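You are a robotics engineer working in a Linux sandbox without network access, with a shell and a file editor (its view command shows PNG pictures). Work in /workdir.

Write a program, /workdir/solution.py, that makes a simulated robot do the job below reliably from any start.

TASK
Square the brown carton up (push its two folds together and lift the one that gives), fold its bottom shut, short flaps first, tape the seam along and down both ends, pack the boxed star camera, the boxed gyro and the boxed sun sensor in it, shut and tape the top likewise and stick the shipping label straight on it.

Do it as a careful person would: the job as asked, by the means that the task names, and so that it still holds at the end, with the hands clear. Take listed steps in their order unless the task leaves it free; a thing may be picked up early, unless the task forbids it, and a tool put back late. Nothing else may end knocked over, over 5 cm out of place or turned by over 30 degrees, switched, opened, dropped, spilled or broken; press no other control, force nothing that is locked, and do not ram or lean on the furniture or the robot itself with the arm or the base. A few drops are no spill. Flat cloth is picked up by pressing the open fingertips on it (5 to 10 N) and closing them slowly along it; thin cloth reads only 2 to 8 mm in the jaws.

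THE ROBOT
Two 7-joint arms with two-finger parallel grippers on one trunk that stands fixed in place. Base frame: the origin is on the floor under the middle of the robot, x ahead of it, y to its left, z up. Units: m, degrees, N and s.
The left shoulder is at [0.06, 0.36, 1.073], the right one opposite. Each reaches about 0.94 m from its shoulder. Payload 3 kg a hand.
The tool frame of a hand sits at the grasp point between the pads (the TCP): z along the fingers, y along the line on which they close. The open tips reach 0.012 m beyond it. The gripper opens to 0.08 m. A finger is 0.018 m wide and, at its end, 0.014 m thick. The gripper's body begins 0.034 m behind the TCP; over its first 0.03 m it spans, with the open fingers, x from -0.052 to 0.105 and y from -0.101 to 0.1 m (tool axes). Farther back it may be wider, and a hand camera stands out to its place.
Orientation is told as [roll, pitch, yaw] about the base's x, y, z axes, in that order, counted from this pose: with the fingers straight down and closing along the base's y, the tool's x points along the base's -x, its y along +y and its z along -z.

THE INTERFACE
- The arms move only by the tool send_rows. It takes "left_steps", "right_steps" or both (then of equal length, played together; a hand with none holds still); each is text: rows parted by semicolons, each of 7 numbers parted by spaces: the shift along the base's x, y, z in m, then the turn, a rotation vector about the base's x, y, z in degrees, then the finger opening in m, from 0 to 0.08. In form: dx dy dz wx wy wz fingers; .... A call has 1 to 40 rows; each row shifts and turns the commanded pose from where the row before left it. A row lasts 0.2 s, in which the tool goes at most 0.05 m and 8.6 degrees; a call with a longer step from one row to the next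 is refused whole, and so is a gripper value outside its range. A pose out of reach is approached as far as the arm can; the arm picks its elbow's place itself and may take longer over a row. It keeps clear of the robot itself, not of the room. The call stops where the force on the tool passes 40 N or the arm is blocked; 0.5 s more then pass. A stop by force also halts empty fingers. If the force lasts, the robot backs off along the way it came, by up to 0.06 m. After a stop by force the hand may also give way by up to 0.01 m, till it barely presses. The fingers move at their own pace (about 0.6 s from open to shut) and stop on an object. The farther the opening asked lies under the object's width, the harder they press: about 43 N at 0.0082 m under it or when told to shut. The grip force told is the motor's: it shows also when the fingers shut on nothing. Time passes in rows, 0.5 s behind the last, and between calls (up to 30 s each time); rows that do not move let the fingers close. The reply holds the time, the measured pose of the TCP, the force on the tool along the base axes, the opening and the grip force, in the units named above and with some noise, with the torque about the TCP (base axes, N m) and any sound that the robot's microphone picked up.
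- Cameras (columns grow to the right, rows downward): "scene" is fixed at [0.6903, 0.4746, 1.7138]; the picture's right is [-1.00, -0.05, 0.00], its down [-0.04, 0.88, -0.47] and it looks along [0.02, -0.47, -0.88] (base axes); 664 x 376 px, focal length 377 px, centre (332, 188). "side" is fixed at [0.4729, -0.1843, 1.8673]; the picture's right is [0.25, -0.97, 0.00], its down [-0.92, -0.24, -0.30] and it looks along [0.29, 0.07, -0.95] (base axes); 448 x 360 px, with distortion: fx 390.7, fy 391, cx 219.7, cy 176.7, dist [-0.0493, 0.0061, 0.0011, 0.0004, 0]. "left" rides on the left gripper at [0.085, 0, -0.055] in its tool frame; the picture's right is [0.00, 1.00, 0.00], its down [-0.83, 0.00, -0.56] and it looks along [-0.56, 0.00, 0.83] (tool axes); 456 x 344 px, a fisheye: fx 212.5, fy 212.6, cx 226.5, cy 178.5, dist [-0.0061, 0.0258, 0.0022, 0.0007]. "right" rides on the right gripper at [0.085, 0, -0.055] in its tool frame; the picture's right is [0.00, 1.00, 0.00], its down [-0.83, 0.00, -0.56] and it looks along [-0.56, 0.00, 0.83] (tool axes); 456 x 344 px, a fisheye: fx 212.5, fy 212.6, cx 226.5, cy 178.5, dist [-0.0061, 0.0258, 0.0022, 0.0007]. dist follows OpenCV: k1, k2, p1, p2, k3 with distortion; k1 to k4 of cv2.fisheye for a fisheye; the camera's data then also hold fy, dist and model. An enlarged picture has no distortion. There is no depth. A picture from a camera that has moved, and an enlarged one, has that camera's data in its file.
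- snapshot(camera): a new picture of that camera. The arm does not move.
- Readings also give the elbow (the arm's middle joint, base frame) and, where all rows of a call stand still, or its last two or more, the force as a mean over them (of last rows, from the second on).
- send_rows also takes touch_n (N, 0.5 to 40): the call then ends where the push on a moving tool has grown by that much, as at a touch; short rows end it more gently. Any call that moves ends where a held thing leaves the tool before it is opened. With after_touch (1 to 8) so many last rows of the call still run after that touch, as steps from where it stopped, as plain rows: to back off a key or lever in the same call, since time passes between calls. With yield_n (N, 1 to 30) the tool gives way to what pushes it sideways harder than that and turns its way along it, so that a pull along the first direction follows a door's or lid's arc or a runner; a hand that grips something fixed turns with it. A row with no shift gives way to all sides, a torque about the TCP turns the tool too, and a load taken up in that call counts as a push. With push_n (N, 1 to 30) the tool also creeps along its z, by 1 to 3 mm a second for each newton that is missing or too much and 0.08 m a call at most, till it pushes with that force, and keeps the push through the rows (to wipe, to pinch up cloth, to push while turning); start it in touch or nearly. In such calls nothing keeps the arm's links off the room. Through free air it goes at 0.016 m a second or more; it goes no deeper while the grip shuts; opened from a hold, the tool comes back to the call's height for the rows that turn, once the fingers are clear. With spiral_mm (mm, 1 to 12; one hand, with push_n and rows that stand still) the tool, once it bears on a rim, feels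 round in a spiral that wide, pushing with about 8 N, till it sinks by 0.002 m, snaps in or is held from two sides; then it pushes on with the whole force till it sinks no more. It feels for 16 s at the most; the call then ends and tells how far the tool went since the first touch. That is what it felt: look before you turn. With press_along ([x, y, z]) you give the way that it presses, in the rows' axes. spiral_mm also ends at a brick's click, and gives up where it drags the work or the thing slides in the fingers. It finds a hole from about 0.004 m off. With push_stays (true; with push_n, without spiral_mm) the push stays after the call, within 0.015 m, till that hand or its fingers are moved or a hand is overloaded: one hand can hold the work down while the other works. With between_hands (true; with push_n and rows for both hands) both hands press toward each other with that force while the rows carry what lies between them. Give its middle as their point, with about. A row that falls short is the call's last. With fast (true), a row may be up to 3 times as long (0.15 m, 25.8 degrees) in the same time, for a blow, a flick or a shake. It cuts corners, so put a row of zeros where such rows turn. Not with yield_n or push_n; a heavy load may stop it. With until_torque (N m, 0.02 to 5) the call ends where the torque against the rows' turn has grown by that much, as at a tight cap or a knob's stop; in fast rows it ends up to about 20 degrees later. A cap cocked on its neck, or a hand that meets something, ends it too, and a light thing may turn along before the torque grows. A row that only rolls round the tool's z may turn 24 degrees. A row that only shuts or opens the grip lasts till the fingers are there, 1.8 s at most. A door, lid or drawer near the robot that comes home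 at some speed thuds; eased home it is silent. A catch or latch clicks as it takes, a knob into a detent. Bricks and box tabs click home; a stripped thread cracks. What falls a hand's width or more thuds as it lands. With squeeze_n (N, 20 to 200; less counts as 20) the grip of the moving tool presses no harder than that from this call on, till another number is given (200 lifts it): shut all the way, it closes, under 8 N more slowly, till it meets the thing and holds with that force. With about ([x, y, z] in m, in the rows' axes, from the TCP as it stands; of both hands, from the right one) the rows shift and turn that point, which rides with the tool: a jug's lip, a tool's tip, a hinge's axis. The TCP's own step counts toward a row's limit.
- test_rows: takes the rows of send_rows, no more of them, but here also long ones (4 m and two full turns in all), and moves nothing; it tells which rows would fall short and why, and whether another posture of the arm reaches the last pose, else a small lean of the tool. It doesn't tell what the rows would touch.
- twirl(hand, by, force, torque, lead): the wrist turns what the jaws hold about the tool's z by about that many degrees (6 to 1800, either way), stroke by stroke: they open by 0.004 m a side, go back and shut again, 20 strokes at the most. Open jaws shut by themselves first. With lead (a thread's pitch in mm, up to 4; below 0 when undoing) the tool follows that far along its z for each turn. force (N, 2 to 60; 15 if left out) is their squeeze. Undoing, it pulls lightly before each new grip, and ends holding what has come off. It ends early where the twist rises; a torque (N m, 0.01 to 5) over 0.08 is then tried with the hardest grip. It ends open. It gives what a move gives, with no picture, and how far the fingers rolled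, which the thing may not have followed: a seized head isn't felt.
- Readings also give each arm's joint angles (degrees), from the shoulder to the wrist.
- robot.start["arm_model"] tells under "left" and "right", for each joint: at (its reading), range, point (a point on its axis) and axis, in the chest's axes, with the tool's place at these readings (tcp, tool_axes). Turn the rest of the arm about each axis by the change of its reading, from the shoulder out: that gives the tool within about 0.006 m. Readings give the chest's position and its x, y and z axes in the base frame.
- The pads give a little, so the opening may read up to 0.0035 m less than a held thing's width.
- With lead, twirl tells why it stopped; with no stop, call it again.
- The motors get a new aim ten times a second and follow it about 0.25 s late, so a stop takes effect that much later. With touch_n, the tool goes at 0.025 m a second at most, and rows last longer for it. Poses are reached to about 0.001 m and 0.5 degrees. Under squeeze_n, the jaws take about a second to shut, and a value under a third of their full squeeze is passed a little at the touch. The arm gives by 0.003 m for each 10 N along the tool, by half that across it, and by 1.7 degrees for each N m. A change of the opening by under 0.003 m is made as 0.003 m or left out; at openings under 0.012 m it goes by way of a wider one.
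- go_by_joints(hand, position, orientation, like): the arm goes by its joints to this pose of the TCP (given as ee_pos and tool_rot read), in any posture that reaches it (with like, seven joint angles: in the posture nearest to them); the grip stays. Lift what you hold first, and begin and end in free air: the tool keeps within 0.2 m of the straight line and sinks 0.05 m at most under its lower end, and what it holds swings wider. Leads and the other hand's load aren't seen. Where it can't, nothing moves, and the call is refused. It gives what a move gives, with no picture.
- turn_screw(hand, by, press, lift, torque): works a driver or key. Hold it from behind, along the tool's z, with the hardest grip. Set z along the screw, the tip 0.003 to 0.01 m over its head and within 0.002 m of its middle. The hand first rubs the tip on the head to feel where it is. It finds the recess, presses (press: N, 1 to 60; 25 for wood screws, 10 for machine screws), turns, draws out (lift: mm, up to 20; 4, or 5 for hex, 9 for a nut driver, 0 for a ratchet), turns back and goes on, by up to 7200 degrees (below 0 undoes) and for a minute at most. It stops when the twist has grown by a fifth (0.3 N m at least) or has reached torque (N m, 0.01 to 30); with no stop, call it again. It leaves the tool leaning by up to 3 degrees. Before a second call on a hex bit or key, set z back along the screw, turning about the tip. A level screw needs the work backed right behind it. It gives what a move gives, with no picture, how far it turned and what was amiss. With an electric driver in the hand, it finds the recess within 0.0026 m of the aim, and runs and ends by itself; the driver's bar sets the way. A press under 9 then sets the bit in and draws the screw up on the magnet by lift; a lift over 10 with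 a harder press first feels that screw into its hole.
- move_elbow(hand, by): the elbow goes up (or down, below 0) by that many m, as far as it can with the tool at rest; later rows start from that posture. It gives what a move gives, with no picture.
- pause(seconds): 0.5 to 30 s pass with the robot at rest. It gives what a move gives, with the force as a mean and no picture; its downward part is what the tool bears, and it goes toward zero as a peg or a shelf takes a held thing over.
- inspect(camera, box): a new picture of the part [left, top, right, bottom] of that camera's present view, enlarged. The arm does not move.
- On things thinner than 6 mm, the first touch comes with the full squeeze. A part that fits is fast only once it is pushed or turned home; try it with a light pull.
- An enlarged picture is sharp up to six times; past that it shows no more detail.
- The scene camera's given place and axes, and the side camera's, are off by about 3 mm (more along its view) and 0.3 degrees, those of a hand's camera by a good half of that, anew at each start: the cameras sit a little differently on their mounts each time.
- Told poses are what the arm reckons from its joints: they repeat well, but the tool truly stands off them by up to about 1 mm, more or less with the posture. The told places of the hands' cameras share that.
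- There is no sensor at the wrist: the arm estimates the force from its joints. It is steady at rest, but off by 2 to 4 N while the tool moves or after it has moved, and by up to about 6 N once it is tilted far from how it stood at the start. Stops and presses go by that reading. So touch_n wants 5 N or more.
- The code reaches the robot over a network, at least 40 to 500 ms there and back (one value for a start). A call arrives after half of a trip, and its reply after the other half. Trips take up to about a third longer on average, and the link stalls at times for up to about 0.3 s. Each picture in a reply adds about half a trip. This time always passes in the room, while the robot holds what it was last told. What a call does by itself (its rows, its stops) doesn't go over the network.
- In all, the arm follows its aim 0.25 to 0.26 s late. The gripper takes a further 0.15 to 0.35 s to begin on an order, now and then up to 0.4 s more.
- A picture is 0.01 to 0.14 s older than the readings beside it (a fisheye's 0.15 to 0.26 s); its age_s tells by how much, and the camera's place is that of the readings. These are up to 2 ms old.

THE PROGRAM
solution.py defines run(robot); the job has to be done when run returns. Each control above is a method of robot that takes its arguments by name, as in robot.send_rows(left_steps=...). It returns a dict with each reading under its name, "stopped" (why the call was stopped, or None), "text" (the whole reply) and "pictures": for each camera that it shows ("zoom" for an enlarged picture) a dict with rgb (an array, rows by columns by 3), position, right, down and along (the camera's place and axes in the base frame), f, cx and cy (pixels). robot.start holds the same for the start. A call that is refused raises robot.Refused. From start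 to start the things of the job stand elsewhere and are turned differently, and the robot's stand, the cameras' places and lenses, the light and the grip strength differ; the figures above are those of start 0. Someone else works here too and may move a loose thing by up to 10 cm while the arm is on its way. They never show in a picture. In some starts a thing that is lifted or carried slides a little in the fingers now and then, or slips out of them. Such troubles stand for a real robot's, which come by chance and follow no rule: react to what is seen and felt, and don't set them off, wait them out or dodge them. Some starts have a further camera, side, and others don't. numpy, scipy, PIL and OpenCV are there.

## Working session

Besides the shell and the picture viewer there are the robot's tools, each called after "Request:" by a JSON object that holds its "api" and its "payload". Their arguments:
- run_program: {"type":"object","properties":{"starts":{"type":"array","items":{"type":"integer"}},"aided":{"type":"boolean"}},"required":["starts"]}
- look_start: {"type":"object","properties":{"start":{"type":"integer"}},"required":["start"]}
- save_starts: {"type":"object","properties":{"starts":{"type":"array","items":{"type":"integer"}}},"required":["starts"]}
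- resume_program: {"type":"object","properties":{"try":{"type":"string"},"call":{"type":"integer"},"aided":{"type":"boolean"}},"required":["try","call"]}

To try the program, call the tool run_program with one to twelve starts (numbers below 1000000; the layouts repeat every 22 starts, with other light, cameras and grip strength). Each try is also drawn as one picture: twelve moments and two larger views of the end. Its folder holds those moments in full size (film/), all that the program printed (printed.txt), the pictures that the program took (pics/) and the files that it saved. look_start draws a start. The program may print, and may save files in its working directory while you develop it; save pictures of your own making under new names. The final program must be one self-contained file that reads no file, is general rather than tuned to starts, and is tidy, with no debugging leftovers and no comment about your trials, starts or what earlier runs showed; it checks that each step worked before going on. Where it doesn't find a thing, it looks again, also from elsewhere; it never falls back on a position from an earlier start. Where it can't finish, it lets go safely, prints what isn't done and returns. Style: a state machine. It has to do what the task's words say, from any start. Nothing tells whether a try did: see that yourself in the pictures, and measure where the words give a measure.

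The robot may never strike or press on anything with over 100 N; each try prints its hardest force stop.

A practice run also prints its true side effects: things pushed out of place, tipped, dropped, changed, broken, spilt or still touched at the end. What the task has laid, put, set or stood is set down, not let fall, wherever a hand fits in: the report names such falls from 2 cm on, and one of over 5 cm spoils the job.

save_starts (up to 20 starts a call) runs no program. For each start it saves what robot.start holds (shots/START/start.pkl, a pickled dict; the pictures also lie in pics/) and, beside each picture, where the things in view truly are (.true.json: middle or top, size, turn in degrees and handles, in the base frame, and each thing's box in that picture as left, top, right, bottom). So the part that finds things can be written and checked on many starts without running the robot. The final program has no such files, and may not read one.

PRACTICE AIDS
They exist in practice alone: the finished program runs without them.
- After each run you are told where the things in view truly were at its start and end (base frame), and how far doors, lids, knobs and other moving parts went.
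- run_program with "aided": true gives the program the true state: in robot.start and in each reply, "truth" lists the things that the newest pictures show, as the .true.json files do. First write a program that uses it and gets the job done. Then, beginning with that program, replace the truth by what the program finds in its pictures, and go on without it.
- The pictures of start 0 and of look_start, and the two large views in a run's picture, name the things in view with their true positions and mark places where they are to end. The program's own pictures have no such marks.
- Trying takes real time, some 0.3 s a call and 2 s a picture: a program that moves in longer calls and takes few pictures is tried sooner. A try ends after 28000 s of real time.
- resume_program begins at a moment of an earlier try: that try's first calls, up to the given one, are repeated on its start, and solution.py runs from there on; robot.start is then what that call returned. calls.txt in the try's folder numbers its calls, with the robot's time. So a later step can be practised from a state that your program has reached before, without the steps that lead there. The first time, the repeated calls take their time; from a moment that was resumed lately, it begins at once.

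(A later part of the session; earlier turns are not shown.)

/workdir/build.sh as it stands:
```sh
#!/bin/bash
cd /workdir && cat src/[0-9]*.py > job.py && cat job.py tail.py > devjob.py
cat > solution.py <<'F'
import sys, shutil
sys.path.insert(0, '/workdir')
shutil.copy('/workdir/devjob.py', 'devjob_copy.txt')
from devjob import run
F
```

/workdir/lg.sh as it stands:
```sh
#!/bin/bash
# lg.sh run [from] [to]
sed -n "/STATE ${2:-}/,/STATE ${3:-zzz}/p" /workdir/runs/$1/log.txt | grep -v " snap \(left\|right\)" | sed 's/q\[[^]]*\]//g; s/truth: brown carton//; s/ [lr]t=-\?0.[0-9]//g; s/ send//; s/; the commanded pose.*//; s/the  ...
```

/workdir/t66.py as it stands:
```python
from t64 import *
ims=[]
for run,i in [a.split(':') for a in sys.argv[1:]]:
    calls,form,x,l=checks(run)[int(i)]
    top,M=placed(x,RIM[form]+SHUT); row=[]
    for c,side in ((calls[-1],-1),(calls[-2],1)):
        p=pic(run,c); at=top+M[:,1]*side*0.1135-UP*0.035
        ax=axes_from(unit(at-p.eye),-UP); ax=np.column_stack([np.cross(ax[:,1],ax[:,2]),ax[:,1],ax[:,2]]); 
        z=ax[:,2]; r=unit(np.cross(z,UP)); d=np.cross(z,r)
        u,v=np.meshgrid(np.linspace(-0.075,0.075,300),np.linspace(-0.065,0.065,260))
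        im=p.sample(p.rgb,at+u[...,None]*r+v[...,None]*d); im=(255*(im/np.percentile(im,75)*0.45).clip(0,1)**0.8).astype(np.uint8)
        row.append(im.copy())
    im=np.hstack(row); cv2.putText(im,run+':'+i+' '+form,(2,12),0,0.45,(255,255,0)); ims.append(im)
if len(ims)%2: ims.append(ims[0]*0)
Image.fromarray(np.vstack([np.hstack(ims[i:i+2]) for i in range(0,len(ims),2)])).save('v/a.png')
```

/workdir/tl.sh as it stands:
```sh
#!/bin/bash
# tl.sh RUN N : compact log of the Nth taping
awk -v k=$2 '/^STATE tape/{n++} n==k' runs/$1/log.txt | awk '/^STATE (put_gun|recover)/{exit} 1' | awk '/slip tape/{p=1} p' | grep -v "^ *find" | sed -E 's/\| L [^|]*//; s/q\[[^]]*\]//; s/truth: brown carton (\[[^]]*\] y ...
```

```bash
cd /workdir && cat src/4_body.py && grep -n "POSTURE" src/*.py | head -20 && ./build.sh
```

```text
# ---------------------------------------------------------------- moving

FULL_SQUEEZE = 200


class Knock(Trouble):
    """An arm has run into something, which is not to be repeated often."""


def trouble_from(stop):
    return Knock(stop) if "limit" in stop or "blocked" in stop else Trouble(stop)


def solo(hand, *poses):
    return [{hand: pose} for pose in poses]


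def both_shifted(step, up=0.0, outward=0.0):
    return {hand: shifted(pose, UP * up + LEFT * SIDE[hand] * outward) for hand, pose in step.items()}


class Body:
    """The robot. A step of a move gives a pose for one hand or for both."""

    ROW_TIME = 0.2
    SAFE_HEIGHT = 1.07

    def __init__(self, robot):
        self.robot, self.readings = robot, dict(robot.start)
        self.arms = {hand: Arm(robot.start, hand) for hand in HANDS}
        self.aim = {hand: gripping(self.pose(hand), OPEN) for hand in HANDS}
        self.load = {hand: np.empty((0, 3)) for hand in HANDS}
        self.white, self.heard, self.squeeze = {}, "", FULL_SQUEEZE

    def pose(self, hand):
        turn = Rotation.from_euler("xyz", self.readings[hand + "_tool_rot"], degrees=True).as_matrix()
        return Pose(vec(*self.readings[hand + "_ee_pos"]), turn @ FINGERS_DOWN, self.readings[hand + "_grip_width"])

    def joints(self, hand):
        return vec(*self.readings[hand + "_joint angles"])

    def force(self, hand):
        return vec(*self.readings[hand + "_force"])

    def blocks(self, hand):
        return hand_blocks(self.pose(hand)) + self.arms[hand].link_blocks(self.joints(hand))

    def wait(self, seconds):
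        self.readings.update(self.robot.pause(seconds=seconds))

    def look(self, *hands):
        return [self.picture(hand, self.robot.snapshot(camera=hand)["pictures"][hand]) for hand in hands]

    def picture(self, hand, data):
        picture = Picture(data, hand_blocks(self.pose(hand), camera=False) + self.blocks(OTHER[hand]),
                          self.white.get(hand))
        self.white[hand] = picture.white
        return picture

    def move(self, steps, speed=0.24, spin=42, dwell=0, touch=None, squeeze=FULL_SQUEEZE):
        """Go straight from step to step. With touch, tell whether a push of that many newtons ended the move."""
        paths = {hand: [self.aim[hand]] for hand in HANDS if any(hand in step for step in steps)}
        for step in steps:
            ends = {hand: step.get(hand, path[-1]) for hand, path in paths.items()}
            n = max(strides(paths[h][-1], ends[h], speed * self.ROW_TIME, spin * self.ROW_TIME) for h in paths)
            for hand, path in paths.items():
                path += divided(path[-1], ends[hand], n)
        for path in paths.values():
            path += path[-1:] * dwell
        for first in range(0, len(path) - 1, 40):
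            if self.send({hand: path[first:first + 41] for hand, path in paths.items()}, touch, squeeze):
                return True
        return False

    def persist(self, steps, **how):
        """A move that must not be left half way: after one knock, it goes on slowly from where the hands are."""
        try:
            self.move(steps, **how)
        except Knock:
            distances = [sum(np.linalg.norm(pose.p - self.aim[hand].p) for hand, pose in step.items()) for step in steps]
            self.move(steps[np.argmin(distances):], speed=0.03)

    def holds(self, hand):
        return len(self.load[hand]) > 0

    def send(self, paths, touch, squeeze):
        def row(hand, a, b):
            return " ".join(f"{v:.5f}" for v in (*(b.p - a.p), *rot_vector(b.R @ a.R.T), 0 if self.holds(hand) else b.grip))

        rows = {hand + "_steps": "; ".join(map(partial(row, hand), path, path[1:])) for hand, path in paths.items()}
        limits = {"touch_n": touch, "squeeze_n": squeeze if squeeze != self.squeeze else None}
        reply = self.robot.send_rows(**rows, **{name: limit for name, limit in limits.items() if limit})
        self.squeeze = squeeze
        self.readings.update(reply)
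        self.heard = " ".join(line for line in reply["text"].splitlines() if line.startswith("heard"))
        self.aim.update({hand: path[-1] for hand, path in paths.items()})
        short = any(np.linalg.norm(self.pose(hand).p - self.aim[hand].p) > 0.025 for hand in paths)
        if not reply["stopped"] and not short:
            return False
        self.aim = {hand: gripping(self.pose(hand), self.aim[hand].grip) for hand in HANDS}
        if touch and "as much as was asked" in (reply["stopped"] or ""):
            return True
        raise trouble_from(reply["stopped"] or "a pose is out of reach")

    def set_grip(self, hand, grip):
        self.move(solo(hand, gripping(self.aim[hand], grip)), dwell=3)

    def let_go(self, hand, opening):
        self.load[hand] = np.empty((0, 3))
        self.set_grip(hand, opening)

    def back_off(self):
        """Free the hands from whatever they touch and raise them. A hand that holds something goes straight up."""
        for hand in HANDS:
            if not self.holds(hand):
                self.set_grip(hand, min(self.pose(hand).grip + 0.015, OPEN))
        self.move([{hand: shifted(aim, UP * 0.025 - aim.R[:, 2] * (0 if self.holds(hand) else 0.02))
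                    for hand, aim in self.aim.items()}], speed=0.05)
        self.move([{hand: self.arms[hand].lifted(aim, self.SAFE_HEIGHT) for hand, aim in self.aim.items()}], speed=0.12)

    def go_by_joints(self, hand, pose, like, splits=3):
        """Go to the pose in a posture like this one; in two legs where the tool would dip or the robot finds no way."""
        arm = self.arms[hand]
        postures = np.linspace(self.joints(hand), like, 13)
        heights = [arm.forward(q)[0][2] for q in postures]
        level = min(heights[0], heights[-1])
        if splits < 2 or min(heights) > level - 0.03:
            try:
                return self.swing_to(hand, pose, like)
            except self.robot.Refused:
                if not splits:
                    raise
        self.go_by_joints(hand, arm.lifted(Pose(*arm.forward(postures[6])[:2], 0), level), postures[6], splits - 1)
        self.go_by_joints(hand, pose, like, splits - 1)

    def swing_to(self, hand, pose, like):
        angles = Rotation.from_matrix(pose.R @ FINGERS_DOWN).as_euler("xyz", degrees=True)
        reply = self.robot.go_by_joints(hand=hand, position=pose.p.tolist(), orientation=angles.tolist(),
                                        like=[float(a) for a in like])
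        self.readings.update(reply)
        arrived = not reply["stopped"] and strides(self.pose(hand), pose, 0.004, 2) == 1
        self.aim[hand] = gripping(pose if arrived else self.pose(hand), self.aim[hand].grip)
        if reply["stopped"]:
            raise trouble_from(reply["stopped"])

    def swept(self, hand, poses):
        return np.vstack([hand_points(poses)] + [pose.p + self.load[hand] @ pose.R.T for pose in poses])

    def route(self, hand, goal, obstacles):
        """Three poses that lead to the goal, as low as is clear of the obstacles."""
        start, arm = self.aim[hand], self.arms[hand]
        needed = min(0.03, clearance(self.swept(hand, [start, goal]), obstacles)) - 0.004
        for height in (0, 0.92, 0.97, 1.02, 1.07, 1.12):
            route = [arm.lifted(start, height), arm.lifted(goal, height), goal]
            if clearance(self.swept(hand, densely([start, *route])), obstacles) >= needed:
                break
        return route

    def low_route(self, hand, goal, obstacles):
        """Poses that carry a thing to the goal, no higher over the table and the obstacles than it has to be."""
        start, arm = self.aim[hand], self.arms[hand]
        way, overreach = densely([start, goal], 0.035, 12), max(map(arm.overreach, (start, goal)))

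        def over(pose, up):
            return arm.drawn_in(shifted(pose, UP * up), overreach)

        def is_clear(pose):
            points = self.swept(hand, [pose])
            return points[:, 2].min() > TABLE + 0.035 and clearance(points, obstacles) > 0.025

        ups = [next((up for up in np.arange(0, 0.3, 0.012) if is_clear(over(pose, up))), 0.3) for pose in way]
        return [over(pose, max(up - 0.03 * max(abs(i - j) - 1, 0) for j, up in enumerate(ups)))
                for i, pose in enumerate(way)] + [goal]

    def travel(self, goals, obstacles, like=None):
        """Bring the hands to their goals through free air, by the joints where rows would end in a poor posture."""
        routes = {}
        for hand, goal in goals.items():
            arm, plan = self.arms[hand], self.low_route if self.holds(hand) else self.route
            route = plan(hand, goal, obstacles)
            best = arm.posture(goal) if like is None else arm.inverse(goal, like, ease=0)
            if best is None:
                raise Trouble("a pose is out of reach")
            reached = arm.follow(self.joints(hand), route)
            if reached is None or like is not None or arm.strain(reached) > arm.strain(best) + 2:
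                self.change_posture(hand, goal, best)
                route = plan(hand, goal, obstacles)
            routes[hand] = route
        self.move([{hand: pose for hand, pose in zip(routes, poses) if pose} for poses in itertools.zip_longest(*routes.values())])
        self.aim.update({hand: gripping(self.pose(hand), goal.grip) for hand, goal in goals.items()})

    def change_posture(self, hand, goal, posture):
        """High above the table, go by the joints to a pose from which rows lead to the goal in this posture."""
        def ways_aloft(pose, q):
            for outward in (0.25, 0.1, -1):
                x, y, z = pose.p
                aloft = Pose(vec(min(x, 0.72), SIDE[hand] * max(SIDE[hand] * y, outward), max(z, self.SAFE_HEIGHT)), *pose[1:])
                way = [arm.lifted(pose, 0.95), arm.drawn_in(aloft)]
                reached = arm.follow(q, way)
                if reached is not None:
                    return way, reached
            return [arm.lifted(pose, 1.0)], q

        arm = self.arms[hand]
        self.move(solo(hand, *ways_aloft(self.aim[hand], self.joints(hand))[0]))
        way, like = ways_aloft(goal, posture)
        self.go_by_joints(hand, way[-1], like)

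    def keep_posture(self, hand, like=None):
        """Where the arm has drifted from its best posture, or from the one asked for, bring it back in place."""
        arm, pose, q = self.arms[hand], self.aim[hand], self.joints(hand)
        best = arm.posture(pose) if like is None else arm.inverse(pose, like, ease=0)
        if best is not None and (arm.strain(q) > arm.strain(best) + 1.5 if like is None else np.abs(q - best).max() > 20):
            self.go_by_joints(hand, pose, best)
src/5_paths.py:14:GUN_POSTURE, TAPE_POSTURE = vec(-22, 45, 32, 82, -27, 63, 15), vec(-37, 64, 54, 79, 55, 53, 92)
src/5_paths.py:16:PINCH_POSTURE = vec(-20, 50, 30, 100, -125, 50, 20)
src/6_job.py:474:        self.body.keep_posture("right", TAPE_POSTURE)
src/6_job.py:499:        body.keep_posture("right", GUN_POSTURE)
src/6_job.py:637:        self.travel({"left": at(0.075, 0.03, 0.03)}, PINCH_POSTURE)
```

Request:
{"api": "resume_program", "payload": {"try": "056_start17", "call": 82, "aided": true}}

```text
start 17: the program ran to its end; ended at 277 s after 50 calls; force stops 0; side effects: none; picture: runs/059_start17/film.png
truly, at the start (base frame, m): brown carton middle [0.688, -0.114, 0.742], turned -107.0 degrees; boxed star camera middle [0.639, -0.566, 0.761], turned 137.0 degrees; brown carton inside top [0.645, -0.1, 0.818], turned -107.0 degrees; boxed gyro middle [0.923, -0.138, 0.76], turned 120.0 degrees; boxed sun sensor middle [0.75, 0.145, 0.756], turned -110.0 degrees; shipping label middle [0.907, 0.2, 0.815], turned -102.0 degrees; brown carton back bottom flap middle [0.559, -0.231, 0.751], turned to 0.0 degrees (shut 90.0, open 0.0); brown carton right bottom flap middle [0.552, -0.265, 0.744], turned to -0.0 degrees (shut 90.0, open 0.0);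 brown carton left bottom flap middle [0.617, -0.055, 0.748], turned to 0.0 degrees (shut 90.0, open 0.0); brown carton front bottom flap middle [0.603, -0.087, 0.742], turned to 0.0 degrees (shut 90.0, open 0.0); brown carton right wall middle [0.633, -0.291, 0.744], turned to 2.0 degrees (shut 90.0, open 0.0); brown carton back wall middle [0.643, -0.257, 0.751], turned to 178.0 degrees (shut 90.0, open 0.0); brown carton left wall middle [0.698, -0.08, 0.748], turned to 2.0 degrees (shut 90.0, open 0.0); brown carton left top flap middle [0.779, -0.105, 0.748], turned to 0.0 degrees (shut 90.0, open 0.0); brown carton back top flap middle [0.728, -0.283, 0.751], turned to 0.0 degrees (shut 90.0, open 0.0); brown carton front top flap middle [0.773, -0.14, 0.742], turned to 0.0 degrees (shut 90.0, open 0.0)
truly, at the end (base frame, m): brown carton middle [0.62, -0.094, 0.866], turned -21.0 degrees; boxed star camera middle [0.639, -0.566, 0.761], turned 137.0 degrees; brown carton inside top [0.647, -0.022, 0.911], turned -21.0 degrees; boxed gyro middle [0.58, -0.45, 0.76], turned 45.0 degrees; boxed sun sensor middle [0.741, 0.356, 0.756], turned -90.0 degrees; shipping label middle [0.907, 0.2, 0.815], turned -102.0 degrees; brown carton right bottom flap middle [0.719, -0.048, 0.912], turned to 92.4 degrees (shut 90.0, open 0.0); brown carton right wall middle [0.755, -0.063, 0.866], turned to 87.4 degrees (shut 90.0, open 0.0); brown carton front bottom flap middle [0.633, -0.058, 0.917], turned to 90.3 degrees (shut 90.0, open 0.0); brown carton left bottom flap middle [0.581, 0.002, 0.913], turned to 90.9 degrees (shut 90.0, open 0.0); brown carton left wall middle [0.546, 0.017, 0.866], turned to 87.4 degrees (shut 90.0, open 0.0); brown carton back bottom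 flap middle [0.667, 0.012, 0.917], turned to 90.4 degrees (shut 90.0, open 0.0); brown carton right top flap middle [0.754, -0.063, 0.782], turned to -0.0 degrees (shut 90.0, open 0.0); brown carton back wall middle [0.681, 0.047, 0.866], turned to 92.6 degrees (shut 90.0, open 0.0); brown carton front top flap middle [0.62, -0.093, 0.778], turned to 0.9 degrees (shut 90.0, open 0.0); brown carton left top flap middle [0.546, 0.017, 0.782], turned to 0.0 degrees (shut 90.0, open 0.0)
truly, parts that move: brown carton back bottom flap turns from 90 (shut) to 0 (open) degrees: 0 at the start, 0 to 90.4 on the way, 90.4 at the end; brown carton right bottom flap turns from 90 (shut) to 0 (open) degrees: -0 at the start, -0 to 92.5 on the way, 92.4 at the end; brown carton left bottom flap turns from 90 (shut) to 0 (open) degrees: 0 at the start, 0 to 91 on the way, 90.9 at the end; brown carton front bottom flap turns from 90 (shut) to 0 (open) degrees: 0 at the start, 0 to 90.3 on the way, 90.3 at the end; brown carton right wall turns from 90 (shut) to 0 (open) degrees: 2 at the start, 2 to 87.4 on the way, 87.4 at the end; brown carton back wall turns from 90 (shut) to 0 (open) degrees: 178 at the start, 92.6 to 178 on the way, 92.6 at the end; brown carton left wall turns from 90 (shut) to 0 (open) degrees: 2 at the start, 2 to 87.4 on the way, 87.4 at the end; brown carton left top flap turns from 90 (shut) to 0 (open) degrees: 0 at the start, 0 to 0 on the way, 0 at the end
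last state tip_over t=276
```

```bash
cd /workdir && ./tl.sh 059_start17 1; grep shares runs/059_start17/log.txt; python3 t66.py 059_start17:0
```

```text
 slip tape gun [0. 0. 0.] truth: red tape gun [0.803, -0.254, 1.04] y159.0 t90 
97 F[-2 0 -6] g0.0221 c [0.615, -0.092, 0.866] y-22.0 r [ 0.0005 -0.1384 -0.049 ] 
98 F[ 2 -1 -6] g0.0221 rip / c [0.615, -0.093, 0.866] y-22.0 r [ 0.0002 -0.1234 -0.0499] 
99 F[ 4 -2 -5] g0.0224 c [0.615, -0.092, 0.866] y-22.0 r [ 0.0007 -0.1205 -0.0513] 
100 F[ 2 -1 -7] g0.0224 rip c [0.615, -0.092, 0.866] y-22.0 r [ 0.0001 -0.1187 -0.0168] 
101 F[ 0 0 -7] g0.0221 c [0.615, -0.092, 0.866] y-22.0 r [ 0.0002 -0.1154 0.0154] 
102 F[0 0 4] g0.0221 rip c [0.615, -0.092, 0.866] y-22.0 r [ 0.0016 -0.0954 0.0096] 
103 F[ 2 -2 5] g0.0221 rip, rip, rip c [0.615, -0.092, 0.866] y-22.0 r [0.0015 0.0046 0.0088] 
104 tape:1847 send c [0.615, -0.092, 0.866] y-22.0 r [0.0019 0.0062 0.0086] 
105 F[ 0 -2 4] g0.0221 c [0.615, -0.092, 0.866] y-22.0 r [0.0015 0.0063 0.0085] 
106 F[-2 -1 -1] g0.0224 rip, rip, rip c [0.615, -0.093, 0.866] y-22.0 r [-0.0001 0.1056 0.0014] 
107 F[-1 1 -5] g0.0221 c [0.615, -0.092, 0.866] y-22.0 r [-0.0017 0.1361 -0.0148] 
108 F[ 0 1 -7] g0.0221 rip / c [0.617, -0.093, 0.866] y-21.0 r [-0.0014 0.1251 -0.0157] 
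109 F[-6 3 -6] g0.0221 c [0.62, -0.094, 0.866] y-21.0 r [ 0.0013 0.1217 -0.0151] 
110 F[-6 2 -6] g0.0221 rip c [0.62, -0.094, 0.866] y-21.0 r [ 0.0018 0.1216 -0.0567] 
111 F[-2 0 -6] g0.0231 c [0.62, -0.094, 0.866] y-21.0 r [ 0.001 0.1194 -0.0536] 
112 F[-2 2 -5] g0.0231 c [0.62, -0.094, 0.866] y-21.0 r [ 0.0007 0.1229 -0.0547] 
113 F[-1 1 -6] g0.0231 c [0.62, -0.094, 0.866] y-21.0 r [ 0.0007 0.1231 -0.0551] 
114 F[-4 2 -4] g0.0231 c [0.62, -0.094, 0.866] y-21.0 r [ 0.0011 0.1248 -0.055 ] 
115 F[-9 4 2] g0.0231 c [0.62, -0.094, 0.866] y-21.0 r [ 0.0023 0.1285 -0.0537] 
116 F[ 0 -1 -6] g0.0231 c [0.62, -0.094, 0.866] y-21.0 r [ 0.0007 0.1602 -0.0481] 
117 F[-2 0 -6] g0.0231 snap c [0.62, -0.094, 0.866] y-21.0 r [-0.1689 0.0399 -0.0307] 

    shares [1. 1. 1.]
```

Request:
{"api": "resume_program", "payload": {"try": "056_start6", "call": 197, "aided": true}}

```text
start 6: the program ran to its end; ended at 629 s after 133 calls; force stops 0; side effects: none; picture: runs/060_start6/film.png
truly, at the start (base frame, m): brown carton middle [0.737, 0.115, 0.742], turned -90.0 degrees; boxed star camera middle [0.68, -0.398, 0.761], turned 142.0 degrees; brown carton inside top [0.692, 0.115, 0.818], turned -90.0 degrees; boxed gyro middle [0.656, 0.356, 0.76], turned -163.0 degrees; boxed sun sensor middle [0.916, 0.161, 0.756], turned 80.0 degrees; shipping label middle [0.792, 0.43, 0.815], turned -90.0 degrees; label feeder middle [0.818, 0.43, 0.777], turned -90.0 degrees; brown carton right bottom flap middle [0.652, -0.07, 0.744], turned to -0.0 degrees (shut 90.0, open 0.0); brown carton left bottom flap middle [0.652, 0.15, 0.748], turned to 0.0 degrees (shut 90.0, open 0.0); brown carton back bottom flap middle [0.648, -0.035, 0.751], turned to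 0.0 degrees (shut 90.0, open 0.0); red tape gun middle [0.751, -0.248, 0.769], turned 5.0 degrees; brown carton right wall middle [0.737, -0.07, 0.744], turned to 2.0 degrees (shut 90.0, open 0.0); brown carton back wall middle [0.737, -0.035, 0.751], turned to 178.0 degrees (shut 90.0, open 0.0); brown carton left wall middle [0.737, 0.15, 0.748], turned to 2.0 degrees (shut 90.0, open 0.0); brown carton front bottom flap middle [0.648, 0.115, 0.742], turned to 0.0 degrees (shut 90.0, open 0.0); brown carton back top flap middle [0.826, -0.035, 0.751], turned to 0.0 degrees (shut 90.0, open 0.0)
truly, at the end (base frame, m): brown carton middle [0.546, -0.001, 0.792], turned 88.0 degrees; boxed star camera middle [0.68, -0.398, 0.761], turned 142.0 degrees; brown carton inside top [0.623, -0.004, 0.748], turned 88.0 degrees; boxed gyro middle [0.66, -0.003, 0.764], turned 178.0 degrees; boxed sun sensor middle [0.946, 0.085, 0.756], turned 80.0 degrees; shipping label middle [0.792, 0.43, 0.815], turned -90.0 degrees; brown carton right top flap middle [0.627, 0.11, 0.877], turned to 1.4 degrees (shut 90.0, open 0.0); brown carton left top flap middle [0.618, -0.113, 0.877], turned to 0.0 degrees (shut 90.0, open 0.0); brown carton right wall middle [0.627, 0.111, 0.792], turned to 87.4 degrees (shut 90.0, open 0.0)
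truly, parts that move: brown carton right bottom flap turns from 90 (shut) to 0 (open) degrees: -0 at the start, -0 to 89.9 on the way, 89.9 at the end; brown carton left bottom flap turns from 90 (shut) to 0 (open) degrees: 0 at the start, 0 to 89.9 on the way, 89.9 at the end; brown carton back bottom flap turns from 90 (shut) to 0 (open) degrees: 0 at the start, 0 to 90.1 on the way, 90.1 at the end; brown carton right wall turns from 90 (shut) to 0 (open) degrees: 2 at the start, 2 to 87.4 on the way, 87.4 at the end; brown carton back wall turns from 90 (shut) to 0 (open) degrees: 178 at the start, 92.6 to 178 on the way, 92.6 at the end; brown carton left wall turns from 90 (shut) to 0 (open) degrees: 2 at the start, 2 to 87.4 on the way, 87.4 at the end; brown carton front bottom flap turns from 90 (shut) to 0 (open) degrees: 0 at the start, 0 to 90.2 on the way, 90.2 at the end; brown carton back top flap turns from 90 (shut) to 0 (open) degrees: 0 at the start, -34.2 to 0 on the way, -34.2 at the end
last state pack t=629
Not done: sun sensor, star camera, top, label
```

View /workdir/v/a.png

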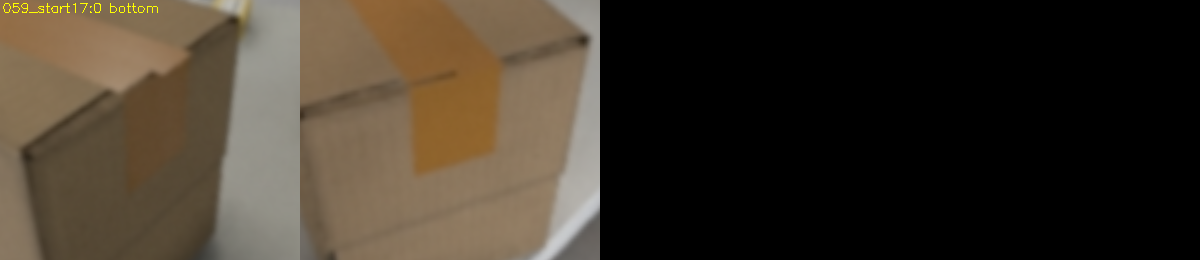

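```bash
cd /workdir && W=230 ./lg.sh 060_start6 | head -70; cat runs/060_start6/printed.txt
```

```text
STATE recover call 197 t=384 wall=0
 [198 385s] free_hands:2044 | L [0.534 0.2138 1.1398] F[-1 1 -1] g0.0798 
 [199 387s] free_hands:2044 | R [ 0.5337 -0.2145 1.1399] F[0 0 0] g0.08 
 [200 388s] free_hands:2044 | L [0.5327 0.2167 1.1841] F[-1 1 -2] g0.0798 | R [ 0.5328 -0.2172 1.1841] F[ 0 0 -2] g0.08 
 [201 389s] free_hands:2044 | L [0.5325 0.2165 1.1841] F[-2 1 -1] g0.0798 | R [ 0.5327 -0.2172 1.1843] F[ 0 0 -2] g0.08 
 [202 390s] look_from:1402 | L [0.5372 0.2133 1.1388] F[-1 1 -2] g0.0798 | R [ 0.5376 -0.214 1.1394] F[ 1 0 -1] g0.08 
 find top: [ 0.6228 -0.0003 -1.125 1.4062 6.3125 3.6875 -30.3125 -33.5 ] fits [(0.94, 0.89)] [0.546, -0.001, 0.792] y88.0 t90 brown carton inside [0.623, -0.004, 0.748] y88.0 tNone rt=1.4 ft=-32.8 lw=87.4 bt=-34.2 lb=89.9 rb=89.9
 [205 393s] look_from:1402 | L [0.6709 0.2702 1.1005] F[-1 0 -1] g0.0798 | R [ 0.67 -0.2206 1.0991] F[ 1 0 -1] g0.08 
 find tape gun: [ 0.7991 -0.4547 1.875 0. ] fits [(0.9, 0.8), (0.9, 0.8)] truth: 
 find sun sensor: [ 0.9423 0.0835 76.875 0. 0.74 ] fits [(0.81, 0.76)] truth: sun sensor [0.946, 0.085, 0.756] y80.0 t0
 find star camera: [ 0.6785 -0.4005 139.2188 0. 0.74 ] fits [(0.96, 0.88)] truth: star camera [0.68, -0.398, 0.761] y142.0 t0
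STATE set_right call 207 t=393 wall=15
STATE pack call 207 t=393 wall=15
 [208 396s] travel:1398 | R [ 0.5491 -0.4205 1.1006] F[-1 -1 0] g0.08 
 [209 399s] look_from:1402 | L [0.8454 0.2082 0.9786] F[-1 0 -1] g0.0798 
 [211 402s] look_from:1402 | L [0.7692 0.1098 0.9789] F[-1 1 -2] g0.0798 
 find_fallen sun sensor: [ 0.4758 0.426 180. 0. 0.74 ] fits [(0.82, 0.99, [0.476, 0.426, 180.0, 0.0, 0.74]), (0.84, 0.96, [0.477, 0.419, 185.625, 1.0, 0.74]), (0.92, 0.85, [0.944, 0.085, 82.5, 0.0, 0.74]), (0.86, 0.83, [0.939, 0.0
 [213 406s] travel:1398 | R [ 0.5498 -0.42 1.1005] F[ 1 -1 1] g0.08 
 [214 410s] travel:1398 | L [0.4743 0.4255 0.8445] F[-1 0 -2] g0.015 
 [215 411s] draw:2139 | L [0.4763 0.4258 0.8091] F[-2 0 -1] g0.015 
 [0.546, -0.001, 0.792] y88.0 t90 sun sensor [0.946, 0.085, 0.756] y80.0 t0 rt=1.4 rb=89.9 ft=-32.8 lw=87.4 fb=90.2
 [216 413s] draw:2140 | L [0.4765 0.4262 0.7687] F[-1 -1 -1] g0.015 
 [0.546, -0.001, 0.792] y88.0 t90 sun sensor [0.946, 0.085, 0.756] y80.0 t0 rt=1.4 rb=89.9 lw=87.4 ft=-32.8 fb=90.2
 [217 414s] draw:2143 | L [0.4759 0.4261 0.8386] F[ 1 1 -3] g0.015 
 [0.546, -0.001, 0.792] y88.0 t90 sun sensor [0.946, 0.085, 0.756] y80.0 t0 rt=1.4 rb=89.9 ft=-32.8 lw=87.4
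STATE pack call 217 t=414 wall=36
 [218 416s] travel:1398 | R [ 0.5496 -0.4199 1.1005] F[ 1 -1 0] g0.08 
 [219 418s] travel:1398 | L [0.476 0.4259 1.0702] F[ 0 2 -2] g0.015 
 [220 422s] travel:1398 go_b | L [0.5959 0.4262 1.0702] F[-2 1 -1] g0.015 
 [221 424s] travel:1398 | L [0.5958 0.4259 0.8555] F[-2 1 -2] g0.08 
 find sun sensor: None fits [(0.0, 0.0, [0.596, 0.576, 180.0, 0.0, 0.74])] truth: sun sensor [0.946, 0.085, 0.756] y80.0 t0
 [223 428s] look_from:1402 | L [0.6701 0.2704 1.1007] F[-1 1 -2] g0.08 | R [ 0.6696 -0.2193 1.1008] F[ 0 -2 1] g0.08 
 find sun sensor: [ 0.9425 0.0843 76.1719 0. 0.74 ] fits [(0.82, 0.77)] truth: sun sensor [0.946, 0.085, 0.756] y80.0 t0
 [226 431s] travel:1398 | R [ 0.5498 -0.4199 1.0998] F[ 0 1 -1] g0.08 
 [227 433s] look_from:1402 | L [0.8462 0.209 0.9788] F[ 1 2 -1] g0.08 
 [229 437s] look_from:1402 | L [0.769 0.1085 0.979 ] F[-1 1 -2] g0.08 
 find_fallen sun sensor: [ 0.4776 0.423 180. 0. 0.74 ] fits [(0.84, 0.97, [0.478, 0.423, 180.0, 0.0, 0.74]), (0.84, 0.92, [0.48, 0.417, 185.625, 1.0, 0.74]), (0.92, 0.85, [0.944, 0.084, 81.562, 0.0, 0.74]), (0.87, 0.82, [0.938, 0.
 [231 440s] travel:1398 | R [ 0.5501 -0.4201 1.0996] F[0 0 0] g0.08 
 [232 444s] travel:1398 | L [0.4785 0.4237 0.8455] F[ 0 0 -1] g0.0147 
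 [233 445s] draw:2139 | L [0.4779 0.4226 0.8083] F[-1 1 0] g0.0147 
 [0.546, -0.001, 0.792] y88.0 t90 sun sensor [0.946, 0.085, 0.756] y80.0 t0 rt=1.4 rb=89.9 ft=-32.8 lw=87.4 fb=90.2
 [234 448s] draw:2140 | L [0.4773 0.4232 0.769 ] F[-2 0 -1] g0.0147 
 [0.546, -0.001, 0.792] y88.0 t90 sun sensor [0.946, 0.085, 0.756] y80.0 t0 rt=1.4 rb=89.9 ft=-32.8 fb=90.2 lw=87.4
 [235 449s] draw:2143 | L [0.4766 0.4229 0.8384] F[ 0 0 -3] g0.0147 
 [0.546, -0.001, 0.792] y88.0 t90 sun sensor [0.946, 0.085, 0.756] y80.0 t0 rt=1.4 rb=89.9 ft=-32.8 lw=87.4 fb=90.2
STATE pack call 235 t=449 wall=73
 [236 450s] travel:1398 | R [ 0.5501 -0.42 1.0996] F[ 0 -1 -1] g0.08 
 [237 452s] travel:1398 | L [0.4777 0.4231 1.0693] F[ 0 0 -3] g0.0147 
 [238 457s] travel:1398 go_b | L [0.5975 0.4232 1.0696] F[-2 0 -2] g0.0147 
 [239 459s] travel:1398 | L [0.5976 0.4229 0.8556] F[-2 1 -1] g0.0798 
 find sun sensor: None fits [(0.0, 0.0, [0.709, 0.483, 225.0, 0.0, 0.74])] truth: sun sensor [0.946, 0.085, 0.756] y80.0 t0
 [241 462s] look_from:1402 | L [0.6696 0.2706 1.1009] F[-1 1 -3] g0.0798 | R [ 0.6699 -0.2195 1.0995] F[ 1 -2 1] g0.08 
 find sun sensor: [ 0.9426 0.0835 75.4688 0. 0.74 ] fits [(0.82, 0.76)] truth: sun sensor [0.946, 0.085, 0.756] y80.0 t0
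 [244 465s] travel:1398 | R [ 0.55 -0.4203 1.1001] F[ 1 -2 1] g0.08 
 [245 468s] look_from:1402 | L [0.8467 0.2092 0.9786] F[-2 0 -1] g0.0798 
 [247 471s] look_from:1402 | L [0.7678 0.1087 0.9782] F[-2 1 -1] g0.0798 
 find_fallen sun sensor: [ 0.4765 0.423 180. 0. 0.74 ] fits [(0.84, 0.97, [0.476, 0.423, 180.0, 0.0, 0.74]), (0.93, 0.86, [0.944, 0.084, 82.5, 0.0, 0.74]), (0.85, 0.92, [0.479, 0.418, 186.562, 1.0, 0.74]), (0.87, 0.83, [0.938, 0.0
 [249 474s] travel:1398 | R [ 0.55 -0.4202 1.1 ] F[-1 0 0] g0.08 
 [250 479s] travel:1398 | L [0.4778 0.4234 0.8441] F[-1 0 -1] g0.0154 
 [251 480s] draw:2139 | L [0.4761 0.4229 0.8094] F[-2 0 0] g0.0154 
 [0.546, -0.001, 0.792] y88.0 t90 sun sensor [0.946, 0.085, 0.756] y80.0 t0 rt=1.4 rb=89.9 ft=-32.8 lw=87.4 fb=90.2
 [252 482s] draw:2140 | L [0.476 0.4232 0.7693] F[-2 1 0] g0.0154 
 [0.546, -0.001, 0.792] y88.0 t90 sun sensor [0.946, 0.085, 0.756] y80.0 t0 rt=1.4 rb=89.9 ft=-32.8 fb=90.2 lw=87.4
 [253 483s] draw:2143 | L [0.4761 0.4232 0.8386] F[-2 1 -1] g0.0154 
 [0.546, -0.001, 0.792] y88.0 t90 sun sensor [0.946, 0.085, 0.756] y80.0 t0 rt=1.4 rb=89.9 ft=-32.8 lw=87.4 fb=90.2
STATE pack call 253 t=483 wall=119
 [254 484s] travel:1398 | R [ 0.55 -0.4203 1.1 ] F[1 1 0] g0.08 
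 [255 486s] travel:1398 | L [0.476 0.4219 1.0699] F[ 0 1 -2] g0.0154 
 [256 491s] travel:1398 go_b | L [0.5965 0.4232 1.0703] F[-2 2 -1] g0.0154 
 [257 493s] travel:1398 | L [0.5964 0.4232 0.8558] F[-2 1 -2] g0.0798 
last state pack t=629
Not done: sun sensor, star camera, top, label
```

```bash
cd /workdir && cat src/3_things.py
```

```text
# ---------------------------------------------------------------- the things on the table

Box = namedtuple("Box", "colour size")
BOXES = {"gyro": Box("blue", vec(0.075, 0.052, 0.04)), "sun sensor": Box("yellow", vec(0.07, 0.045, 0.032)),
         "star camera": Box("green", vec(0.095, 0.052, 0.042))}
HALF_LENGTH, HALF_WIDTH, CARD, FLAP = 0.11, 0.075, 0.0035, 0.075
HALF_TUBE = 0.1265
RIM = {"bottom": TABLE + 0.1735, "top": TABLE + 0.0995}
FEEDER_TOP, LABEL_HEIGHT = TABLE + 0.075, RIM["top"] + 0.006
LABEL_THIRD, LABEL_HALF_WIDTH = 0.038, 0.038
GUN_HUB = vec(0.036, 0.0085, 0)
FLAT, ON_SIDE, ON_END = range(3)
UPSIDE_DOWN, ON_ROLL, ON_ROLLER = range(1, 4)
GUN_STANCES = [(np.eye(3), 0.028), (rot_x(180), 0.028), (rot_x(-90) @ rot_z(-20.9), 0.049), (rot_x(90) @ rot_z(6.4), 0.045)]
LOOSE_THINGS = ("tape gun", "label feeder", *BOXES)
CIRCLE = np.array([vec(cos(a), sin(a), 0) for a in range(0, 360, 15)])


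def placed(x, height=TABLE):
    """Origin and axes of a thing whose parameters begin with x, y and turn."""
    return vec(x[0], x[1], height), rot_z(x[2])


def box_size(name, x):
    """Length, width and height of the box as it lies. x: middle, turn, stance, and the height that it stands at."""
    return BOXES[name].size[[[0, 1, 2], [0, 2, 1], [1, 2, 0]][int(x[3])]]


def box_blocks(name, x):
    size = box_size(name, x)
    return [block(*placed(x, x[4]), size * (-0.5, -0.5, 0), size * (0.5, 0.5, 1))]


def box_shape(name, x):
    return [(BOXES[name].colour, corners(box_blocks(name, x)[0]))]


def gun_frame(x):
    """Origin and axes of the gun, which has its nose toward x and its side plate at z = 0. x: middle, turn, stance."""
    stance, height = GUN_STANCES[int(x[3])]
    middle, M = placed(x, TABLE + height)
    return middle - M @ stance @ UP * 0.028, M @ stance


def gun_blocks(x):
    return [block(*gun_frame(x), *span) for span in (
        ((-0.153, -0.028, 0.013), (-0.026, -0.006, 0.045)), ((-0.002, -0.046, 0), (0.074, 0.063, 0.056)),
        ((-0.018, -0.03, 0), (0.09, 0.047, 0.056)), ((-0.04, -0.063, 0), (0.154, -0.005, 0.056)))]


def gun_blade(x):
    return [block(*gun_frame(x), (0.11, -0.063, 0), (0.154, -0.025, 0.056))]


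def prism(frame, outline, *heights):
    return frame[0] + np.vstack([outline + UP * z for z in heights]) @ frame[1].T


def gun_shape(x):
    frame = gun_frame(x)
    return [("red", corners(gun_blocks(x)[0])), (None, prism(frame, GUN_HUB + CIRCLE * 0.054, 0.005, 0.053)),
            ("red", prism(frame, GUN_HUB + CIRCLE * 0.037, 0.056))]


def fallen_gun_shape(x):
    frame, (handle, (_, roll), hub) = gun_frame(x), gun_shape(x)
    plate = np.array([(-0.038, 0.026, 0), (0.065, 0.024, 0), (0.148, -0.048, 0), (0.14, -0.054, 0), (-0.038, -0.028, 0)])
    tape = np.array([(0.083, 0.035, 0), (0.131, -0.055, 0)])
    return Solid([handle, hub, ("card", roll), ("red", prism(frame, GUN_HUB + CIRCLE * 0.037, 0.004)),
                  (None, prism(frame, plate, -0.002)), ("card", prism(frame, tape, 0.005, 0.053)),
                  ("card", prism(frame, vec(0.141, -0.049, 0) + CIRCLE[::3] * 0.012, 0.005, 0.053))])


def label_corners(origin, M):
    """The flat label, with its barcode end toward -x of these axes."""
    half = vec(1.5 * LABEL_THIRD, LABEL_HALF_WIDTH, 0)
    return corners(block(origin, M, -half, half))


def feeder_blocks(x):
    return [block(*placed(x), (-0.03, -0.06, 0), (0.085, 0.06, 0.074)),
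            block(*placed(x), (-0.057, -0.038, 0.07), (0, 0.038, 0.075))]


def feeder_shape(x):
    label = placed(x, FEEDER_TOP)
    return [("dark", corners(feeder_blocks(x)[0])), (None, label_corners(*label)),
            ("red", corners(block(*label, (-0.0115, -0.0335, 0), (0.0045, 0.0335, 0))))]


def leaflet_plane(x):
    origin, M = placed(x, TABLE + 0.133)
    return origin, M @ rot_y(36)


def leaflet_blocks(x):
    return [block(*leaflet_plane(x), (-0.005, -0.21, -0.165), (0.01, 0.21, 0.165))]


def leaflet_shape(x):
    return [("card", corners(block(*leaflet_plane(x), (0, low, -0.148), (0, high, -0.078))))
            for low, high in ((0.06, 0.145), (-0.153, -0.052))]


def tube_ring(x):
    """The four folds of the carton lying on a long wall (middle x[:2]), opened from flat by the angle x[3]."""
    origin, M = placed(x)
    half = M[:, 1] * (HALF_LENGTH + CARD * sin(x[3]))
    rise = 2 * HALF_WIDTH * (UP * sin(x[3]) - M[:, 1] * cos(x[3])) + UP * 2 * CARD
    return np.array([origin - half, origin + half, origin + half + rise, origin - half + rise])


def tube_shape(x):
    ring, along = tube_ring(x), rot_z(x[2])[:, 0] * HALF_TUBE
    return [("card", np.vstack([ring[[i - 1, i]] + along, ring[[i - 1, i]] - along])) for i in range(4)]


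def tube_blocks(x):
    origin, M = placed(x)
    ring = (tube_ring(x) - origin) @ M
    return [block(origin, M, ring.min(0) - (HALF_TUBE, 0, 0), ring.max(0) + (HALF_TUBE, 0, 0))]


def on_end_blocks(x):
    """The carton standing on a short wall (walls' middle x[:2]), its open end toward -x of its axes."""
    return [block(*placed(x), (-HALF_TUBE, -HALF_WIDTH - CARD, 0), (0.058, HALF_WIDTH + CARD, 2 * (HALF_LENGTH + CARD)))]


def on_end_shape(x):
    return [("card", corners(on_end_blocks(x)[0]))]


def standing_shape(end, x):
    """The carton with this end up. x: middle, turn, shear, and how far the short and the long flaps lean in.

    The seam runs along y of its axes; of each pair of flaps, the one on the positive side comes first.
    """
    rim, M = placed(x, RIM[end])
    seam, across = M[:, 1], rot_z(x[2] + x[3])[:, 0]
    ring = np.array([i * (HALF_LENGTH + CARD) * seam + j * (HALF_WIDTH + CARD) * across for i in (-1, 1) for j in (-1, 1)])
    parts = [np.vstack([ring + rim + UP * CARD, ring + placed(x)[0]])]
    for lean, side in zip(x[4:6], (1, -1)):
        edge = rim + side * (HALF_LENGTH + CARD / 2) * seam + np.outer((-1, 1), across * HALF_WIDTH)
        parts.append(np.vstack([edge, edge + FLAP * (UP * cos(lean) - side * seam * sin(lean))]))
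    for lean, side in zip(x[6:8], (1, -1)):
        edge = rim + UP * CARD + side * (HALF_WIDTH + CARD / 2) * across + np.outer((-1, 1), seam * HALF_LENGTH)
        parts.append(np.vstack([edge, edge + FLAP * (UP * cos(lean) - side * M[:, 0] * sin(lean))]))
    return [("card", points) for points in parts]


def standing_blocks(end, x):
    origin, M = placed(x)
    parts = [(points - origin) @ M for _, points in standing_shape(end, x)]
    return [block(origin, M, points.min(0), points.max(0)) for points in parts]


def label_on(x):
    """Where the label lies on the shut carton. Its place and turn on the top follow the carton's own parameters."""
    middle, M = placed(x)
    return vec(*(middle + M[:, :2] @ x[8:10])[:2], x[2] - 90 + x[10])


def labelled_shape(x):
    return standing_shape("top", x) + [("paper", label_corners(*placed(label_on(x), LABEL_HEIGHT)))]


Model = namedtuple("Model", "shape blocks steps stiffness", defaults=[1])
MODELS = {"tape gun": Model(gun_shape, gun_blocks, (0.01, 0.01, 6, 0)),
          "label feeder": Model(feeder_shape, feeder_blocks, (0.008, 0.008, 8)),
          "leaflet": Model(leaflet_shape, leaflet_blocks, (0.01, 0.02, 5)),
          **{name: Model(partial(box_shape, name), partial(box_blocks, name), (0.01, 0.01, 15, 0, 0)) for name in BOXES},
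          "flat": Model(tube_shape, tube_blocks, (0.015, 0.015, 6, 0)),
          "lying": Model(tube_shape, tube_blocks, (0.01, 0.01, 4, 8)),
          "on end": Model(on_end_shape, on_end_blocks, (0.01, 0.01, 4)),
          **{end: Model(partial(standing_shape, end), partial(standing_blocks, end), (0.008, 0.008, 4, 2, 12, 12, 12, 12),
                        vec(1, 1, 1, 1, 35, 35, 35, 35)) for end in RIM},
          "labelled": Model(labelled_shape, partial(standing_blocks, "top"), (0.008, 0.008, 4, 2, 0, 0, 0, 0, 0.01, 0.01, 6))}


def spots_in(pictures, hidden, colour, height, *areas):
    return distinct([spot for p in pictures for spot in p.spots(colour, height, *areas, hidden=hidden)[:3]])


def first_guesses(name, pictures, hidden):
    """For each place where the thing's colour shows, some parameters to start a fit from."""
    spots = partial(spots_in, pictures, hidden)
    if name in BOXES:
        colour, size = BOXES[name]
        return [[(*spot, turn, FLAT, TABLE) for turn in (0, 45, 90, 135)] for spot in spots(colour, size[2] * 0.8, 6e-4)]
    if name == "tape gun":
        return [[(*(spot - rot_z(turn)[:2] @ GUN_HUB), turn, FLAT) for turn in range(-180, 180, 30)]
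                for spot in spots("red", 0.05, 2.5e-3)]
    if name == "label feeder":
        return [[(*spot, turn) for turn in range(-180, 180, 45)] for spot in spots("red", FEEDER_TOP - TABLE, 3e-4, 2e-3)]
    if name == "leaflet":
        return [[(*(spot + (0.067, side)), 0)] for spot in spots("card", 0.04, 2e-3, 0.012) for side in (0.1, -0.1)]
    return [[(*(spot + 0.075 * rot_z(turn)[:2, 1]), turn, 2) for turn in (0, -30, 30)] for spot in spots("card", 0.01, 0.03)]


def find(name, pictures, hidden=(), decoys=(), near=None):
    """Parameters of the thing, or of the carton in this form, from a fit near a place or anywhere; None if unseen."""
    groups = first_guesses(name, pictures, hidden) if near is None else [near]
    shape, _, steps, stiffness = MODELS[name]
    fits = [fit(pictures, shape, guesses, steps, hidden, decoys, stiffness) for guesses in groups]
    if name == "leaflet":
        return best_fit([f for f in fits if f.x[0] > 0.9 and abs(f.x[2]) < 40], 0.5, 0.2)
    return best_fit(fits, 0.7 if name in LOOSE_THINGS else 0.85 if name == "labelled" else 0.9)


def find_fallen(name, pictures, hidden, decoys):
    """Parameters of a box or of the gun, whichever way up it lies; None if unseen."""
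    if name in BOXES:
        shape, groups = MODELS[name].shape, [[(*guess[:3], stance, TABLE) for guess in group]
                                             for group in first_guesses(name, pictures, hidden) for stance in range(3)]
    else:
        rolls = spots_in(pictures, [*hidden, *decoys], "card", 0.05, 1e-3, 0.03)
        reds = spots_in(pictures, hidden, "red", 0.03, 3e-4)
        turns = [(roll, heading(roll - red)) for roll in rolls for red in reds if 0.05 < np.linalg.norm(roll - red) < 0.25]
        shape, groups = fallen_gun_shape, [[(*(roll - rot_z(turn)[:2, 0] * 0.05), turn + change, stance) for change in (-25, 0, 25)]
                                           for roll, turn in turns[:6] for stance in range(4)]
    return best_fit([fit(pictures, shape, guesses, MODELS[name].steps, hidden, decoys) for guesses in groups], 0.55, 0.3)


def lies_at(name, x, picture):
    """Whether the picture from the hand that grips a thing shows it in this place."""
    if name in BOXES:
        seen = fit([picture], MODELS[name].shape, [x], MODELS[name].steps)
        return seen.match > 0.7 and np.linalg.norm(seen.x[:2] - x[:2]) < 0.012
    origin, M = placed(x)
    handle, beyond_it = picture.sample(picture.maps["red"], origin + np.array(
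        [[M @ (along, across, 0.045) for across in np.linspace(-0.022, -0.012, 9)] for along in (-0.05, -0.016)])).mean(1)
    return handle > 0.5 > beyond_it


def distinct(spots, apart=0.04):
    kept = []
    for spot in spots:
        if all(np.linalg.norm(spot - other) > apart for other in kept):
            kept.append(spot)
    return kept


def best_fit(fits, match, seen=0.4):
    """Parameters of the best of the fits that explain the pictures well enough, or None."""
    good = [f for f in fits if f.match > match and f.seen > seen]
    return max(good, key=lambda f: f.match * f.seen).x if good else None


def table_reach(picture, side, hidden):
    """How far the table reaches to this side: up to the first long, straight step into the dark."""
    grid = table_grid(0.54, 0.86, 0.36, 0.84, 0.004) * (1, side, 1)
    shade = np.log(picture.sample(picture.rgb, grid).sum(2) + 10)
    shade = np.ma.masked_where(hits(picture.eye, grid, picture.hidden + hidden), shade)
    steps = shade[4:] - shade[:-4]
    edge = (np.ma.median(steps, axis=1).filled(0) < -0.18) & (steps.count(axis=1) > 12)
    return abs(grid[2 + np.argmax(edge), 0, 1])


def taped_shares(pictures, top, M):
    """How much of the far end, the seam and the near end looks warmer than the card beside it, as tape does."""
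    across, seam = M[:, 0], M[:, 1]
    ends = [(top + seam * side * (HALF_LENGTH + CARD) - np.outer(np.linspace(0.01, 0.04, 12), UP), seam * side)
            for side in (-1, 1)]
    shares = []
    for line, normal in (ends[0], (top + np.outer(np.linspace(-0.1, 0.1, 40), seam), UP), ends[1]):
        taped = np.zeros(len(line), bool)
        facing = [unit(p.eye - line[0]) @ normal for p in pictures]
        for p, how_much in zip(pictures, facing):
            if how_much > 0.7 * max(facing):
                beside, one_half, other_half = (p.sample(p.maps["warmth"], line + across * offsets[:, None, None]).mean(0)
                                                for offsets in (np.r_[-0.056:-0.04:0.003, 0.041:0.057:0.003],
                                                                np.r_[-0.012:0:0.002], np.r_[0.002:0.014:0.002]))
                taped |= np.minimum(one_half, other_half) > beside + 0.03
        shares.append(taped.mean())
    return shares
```

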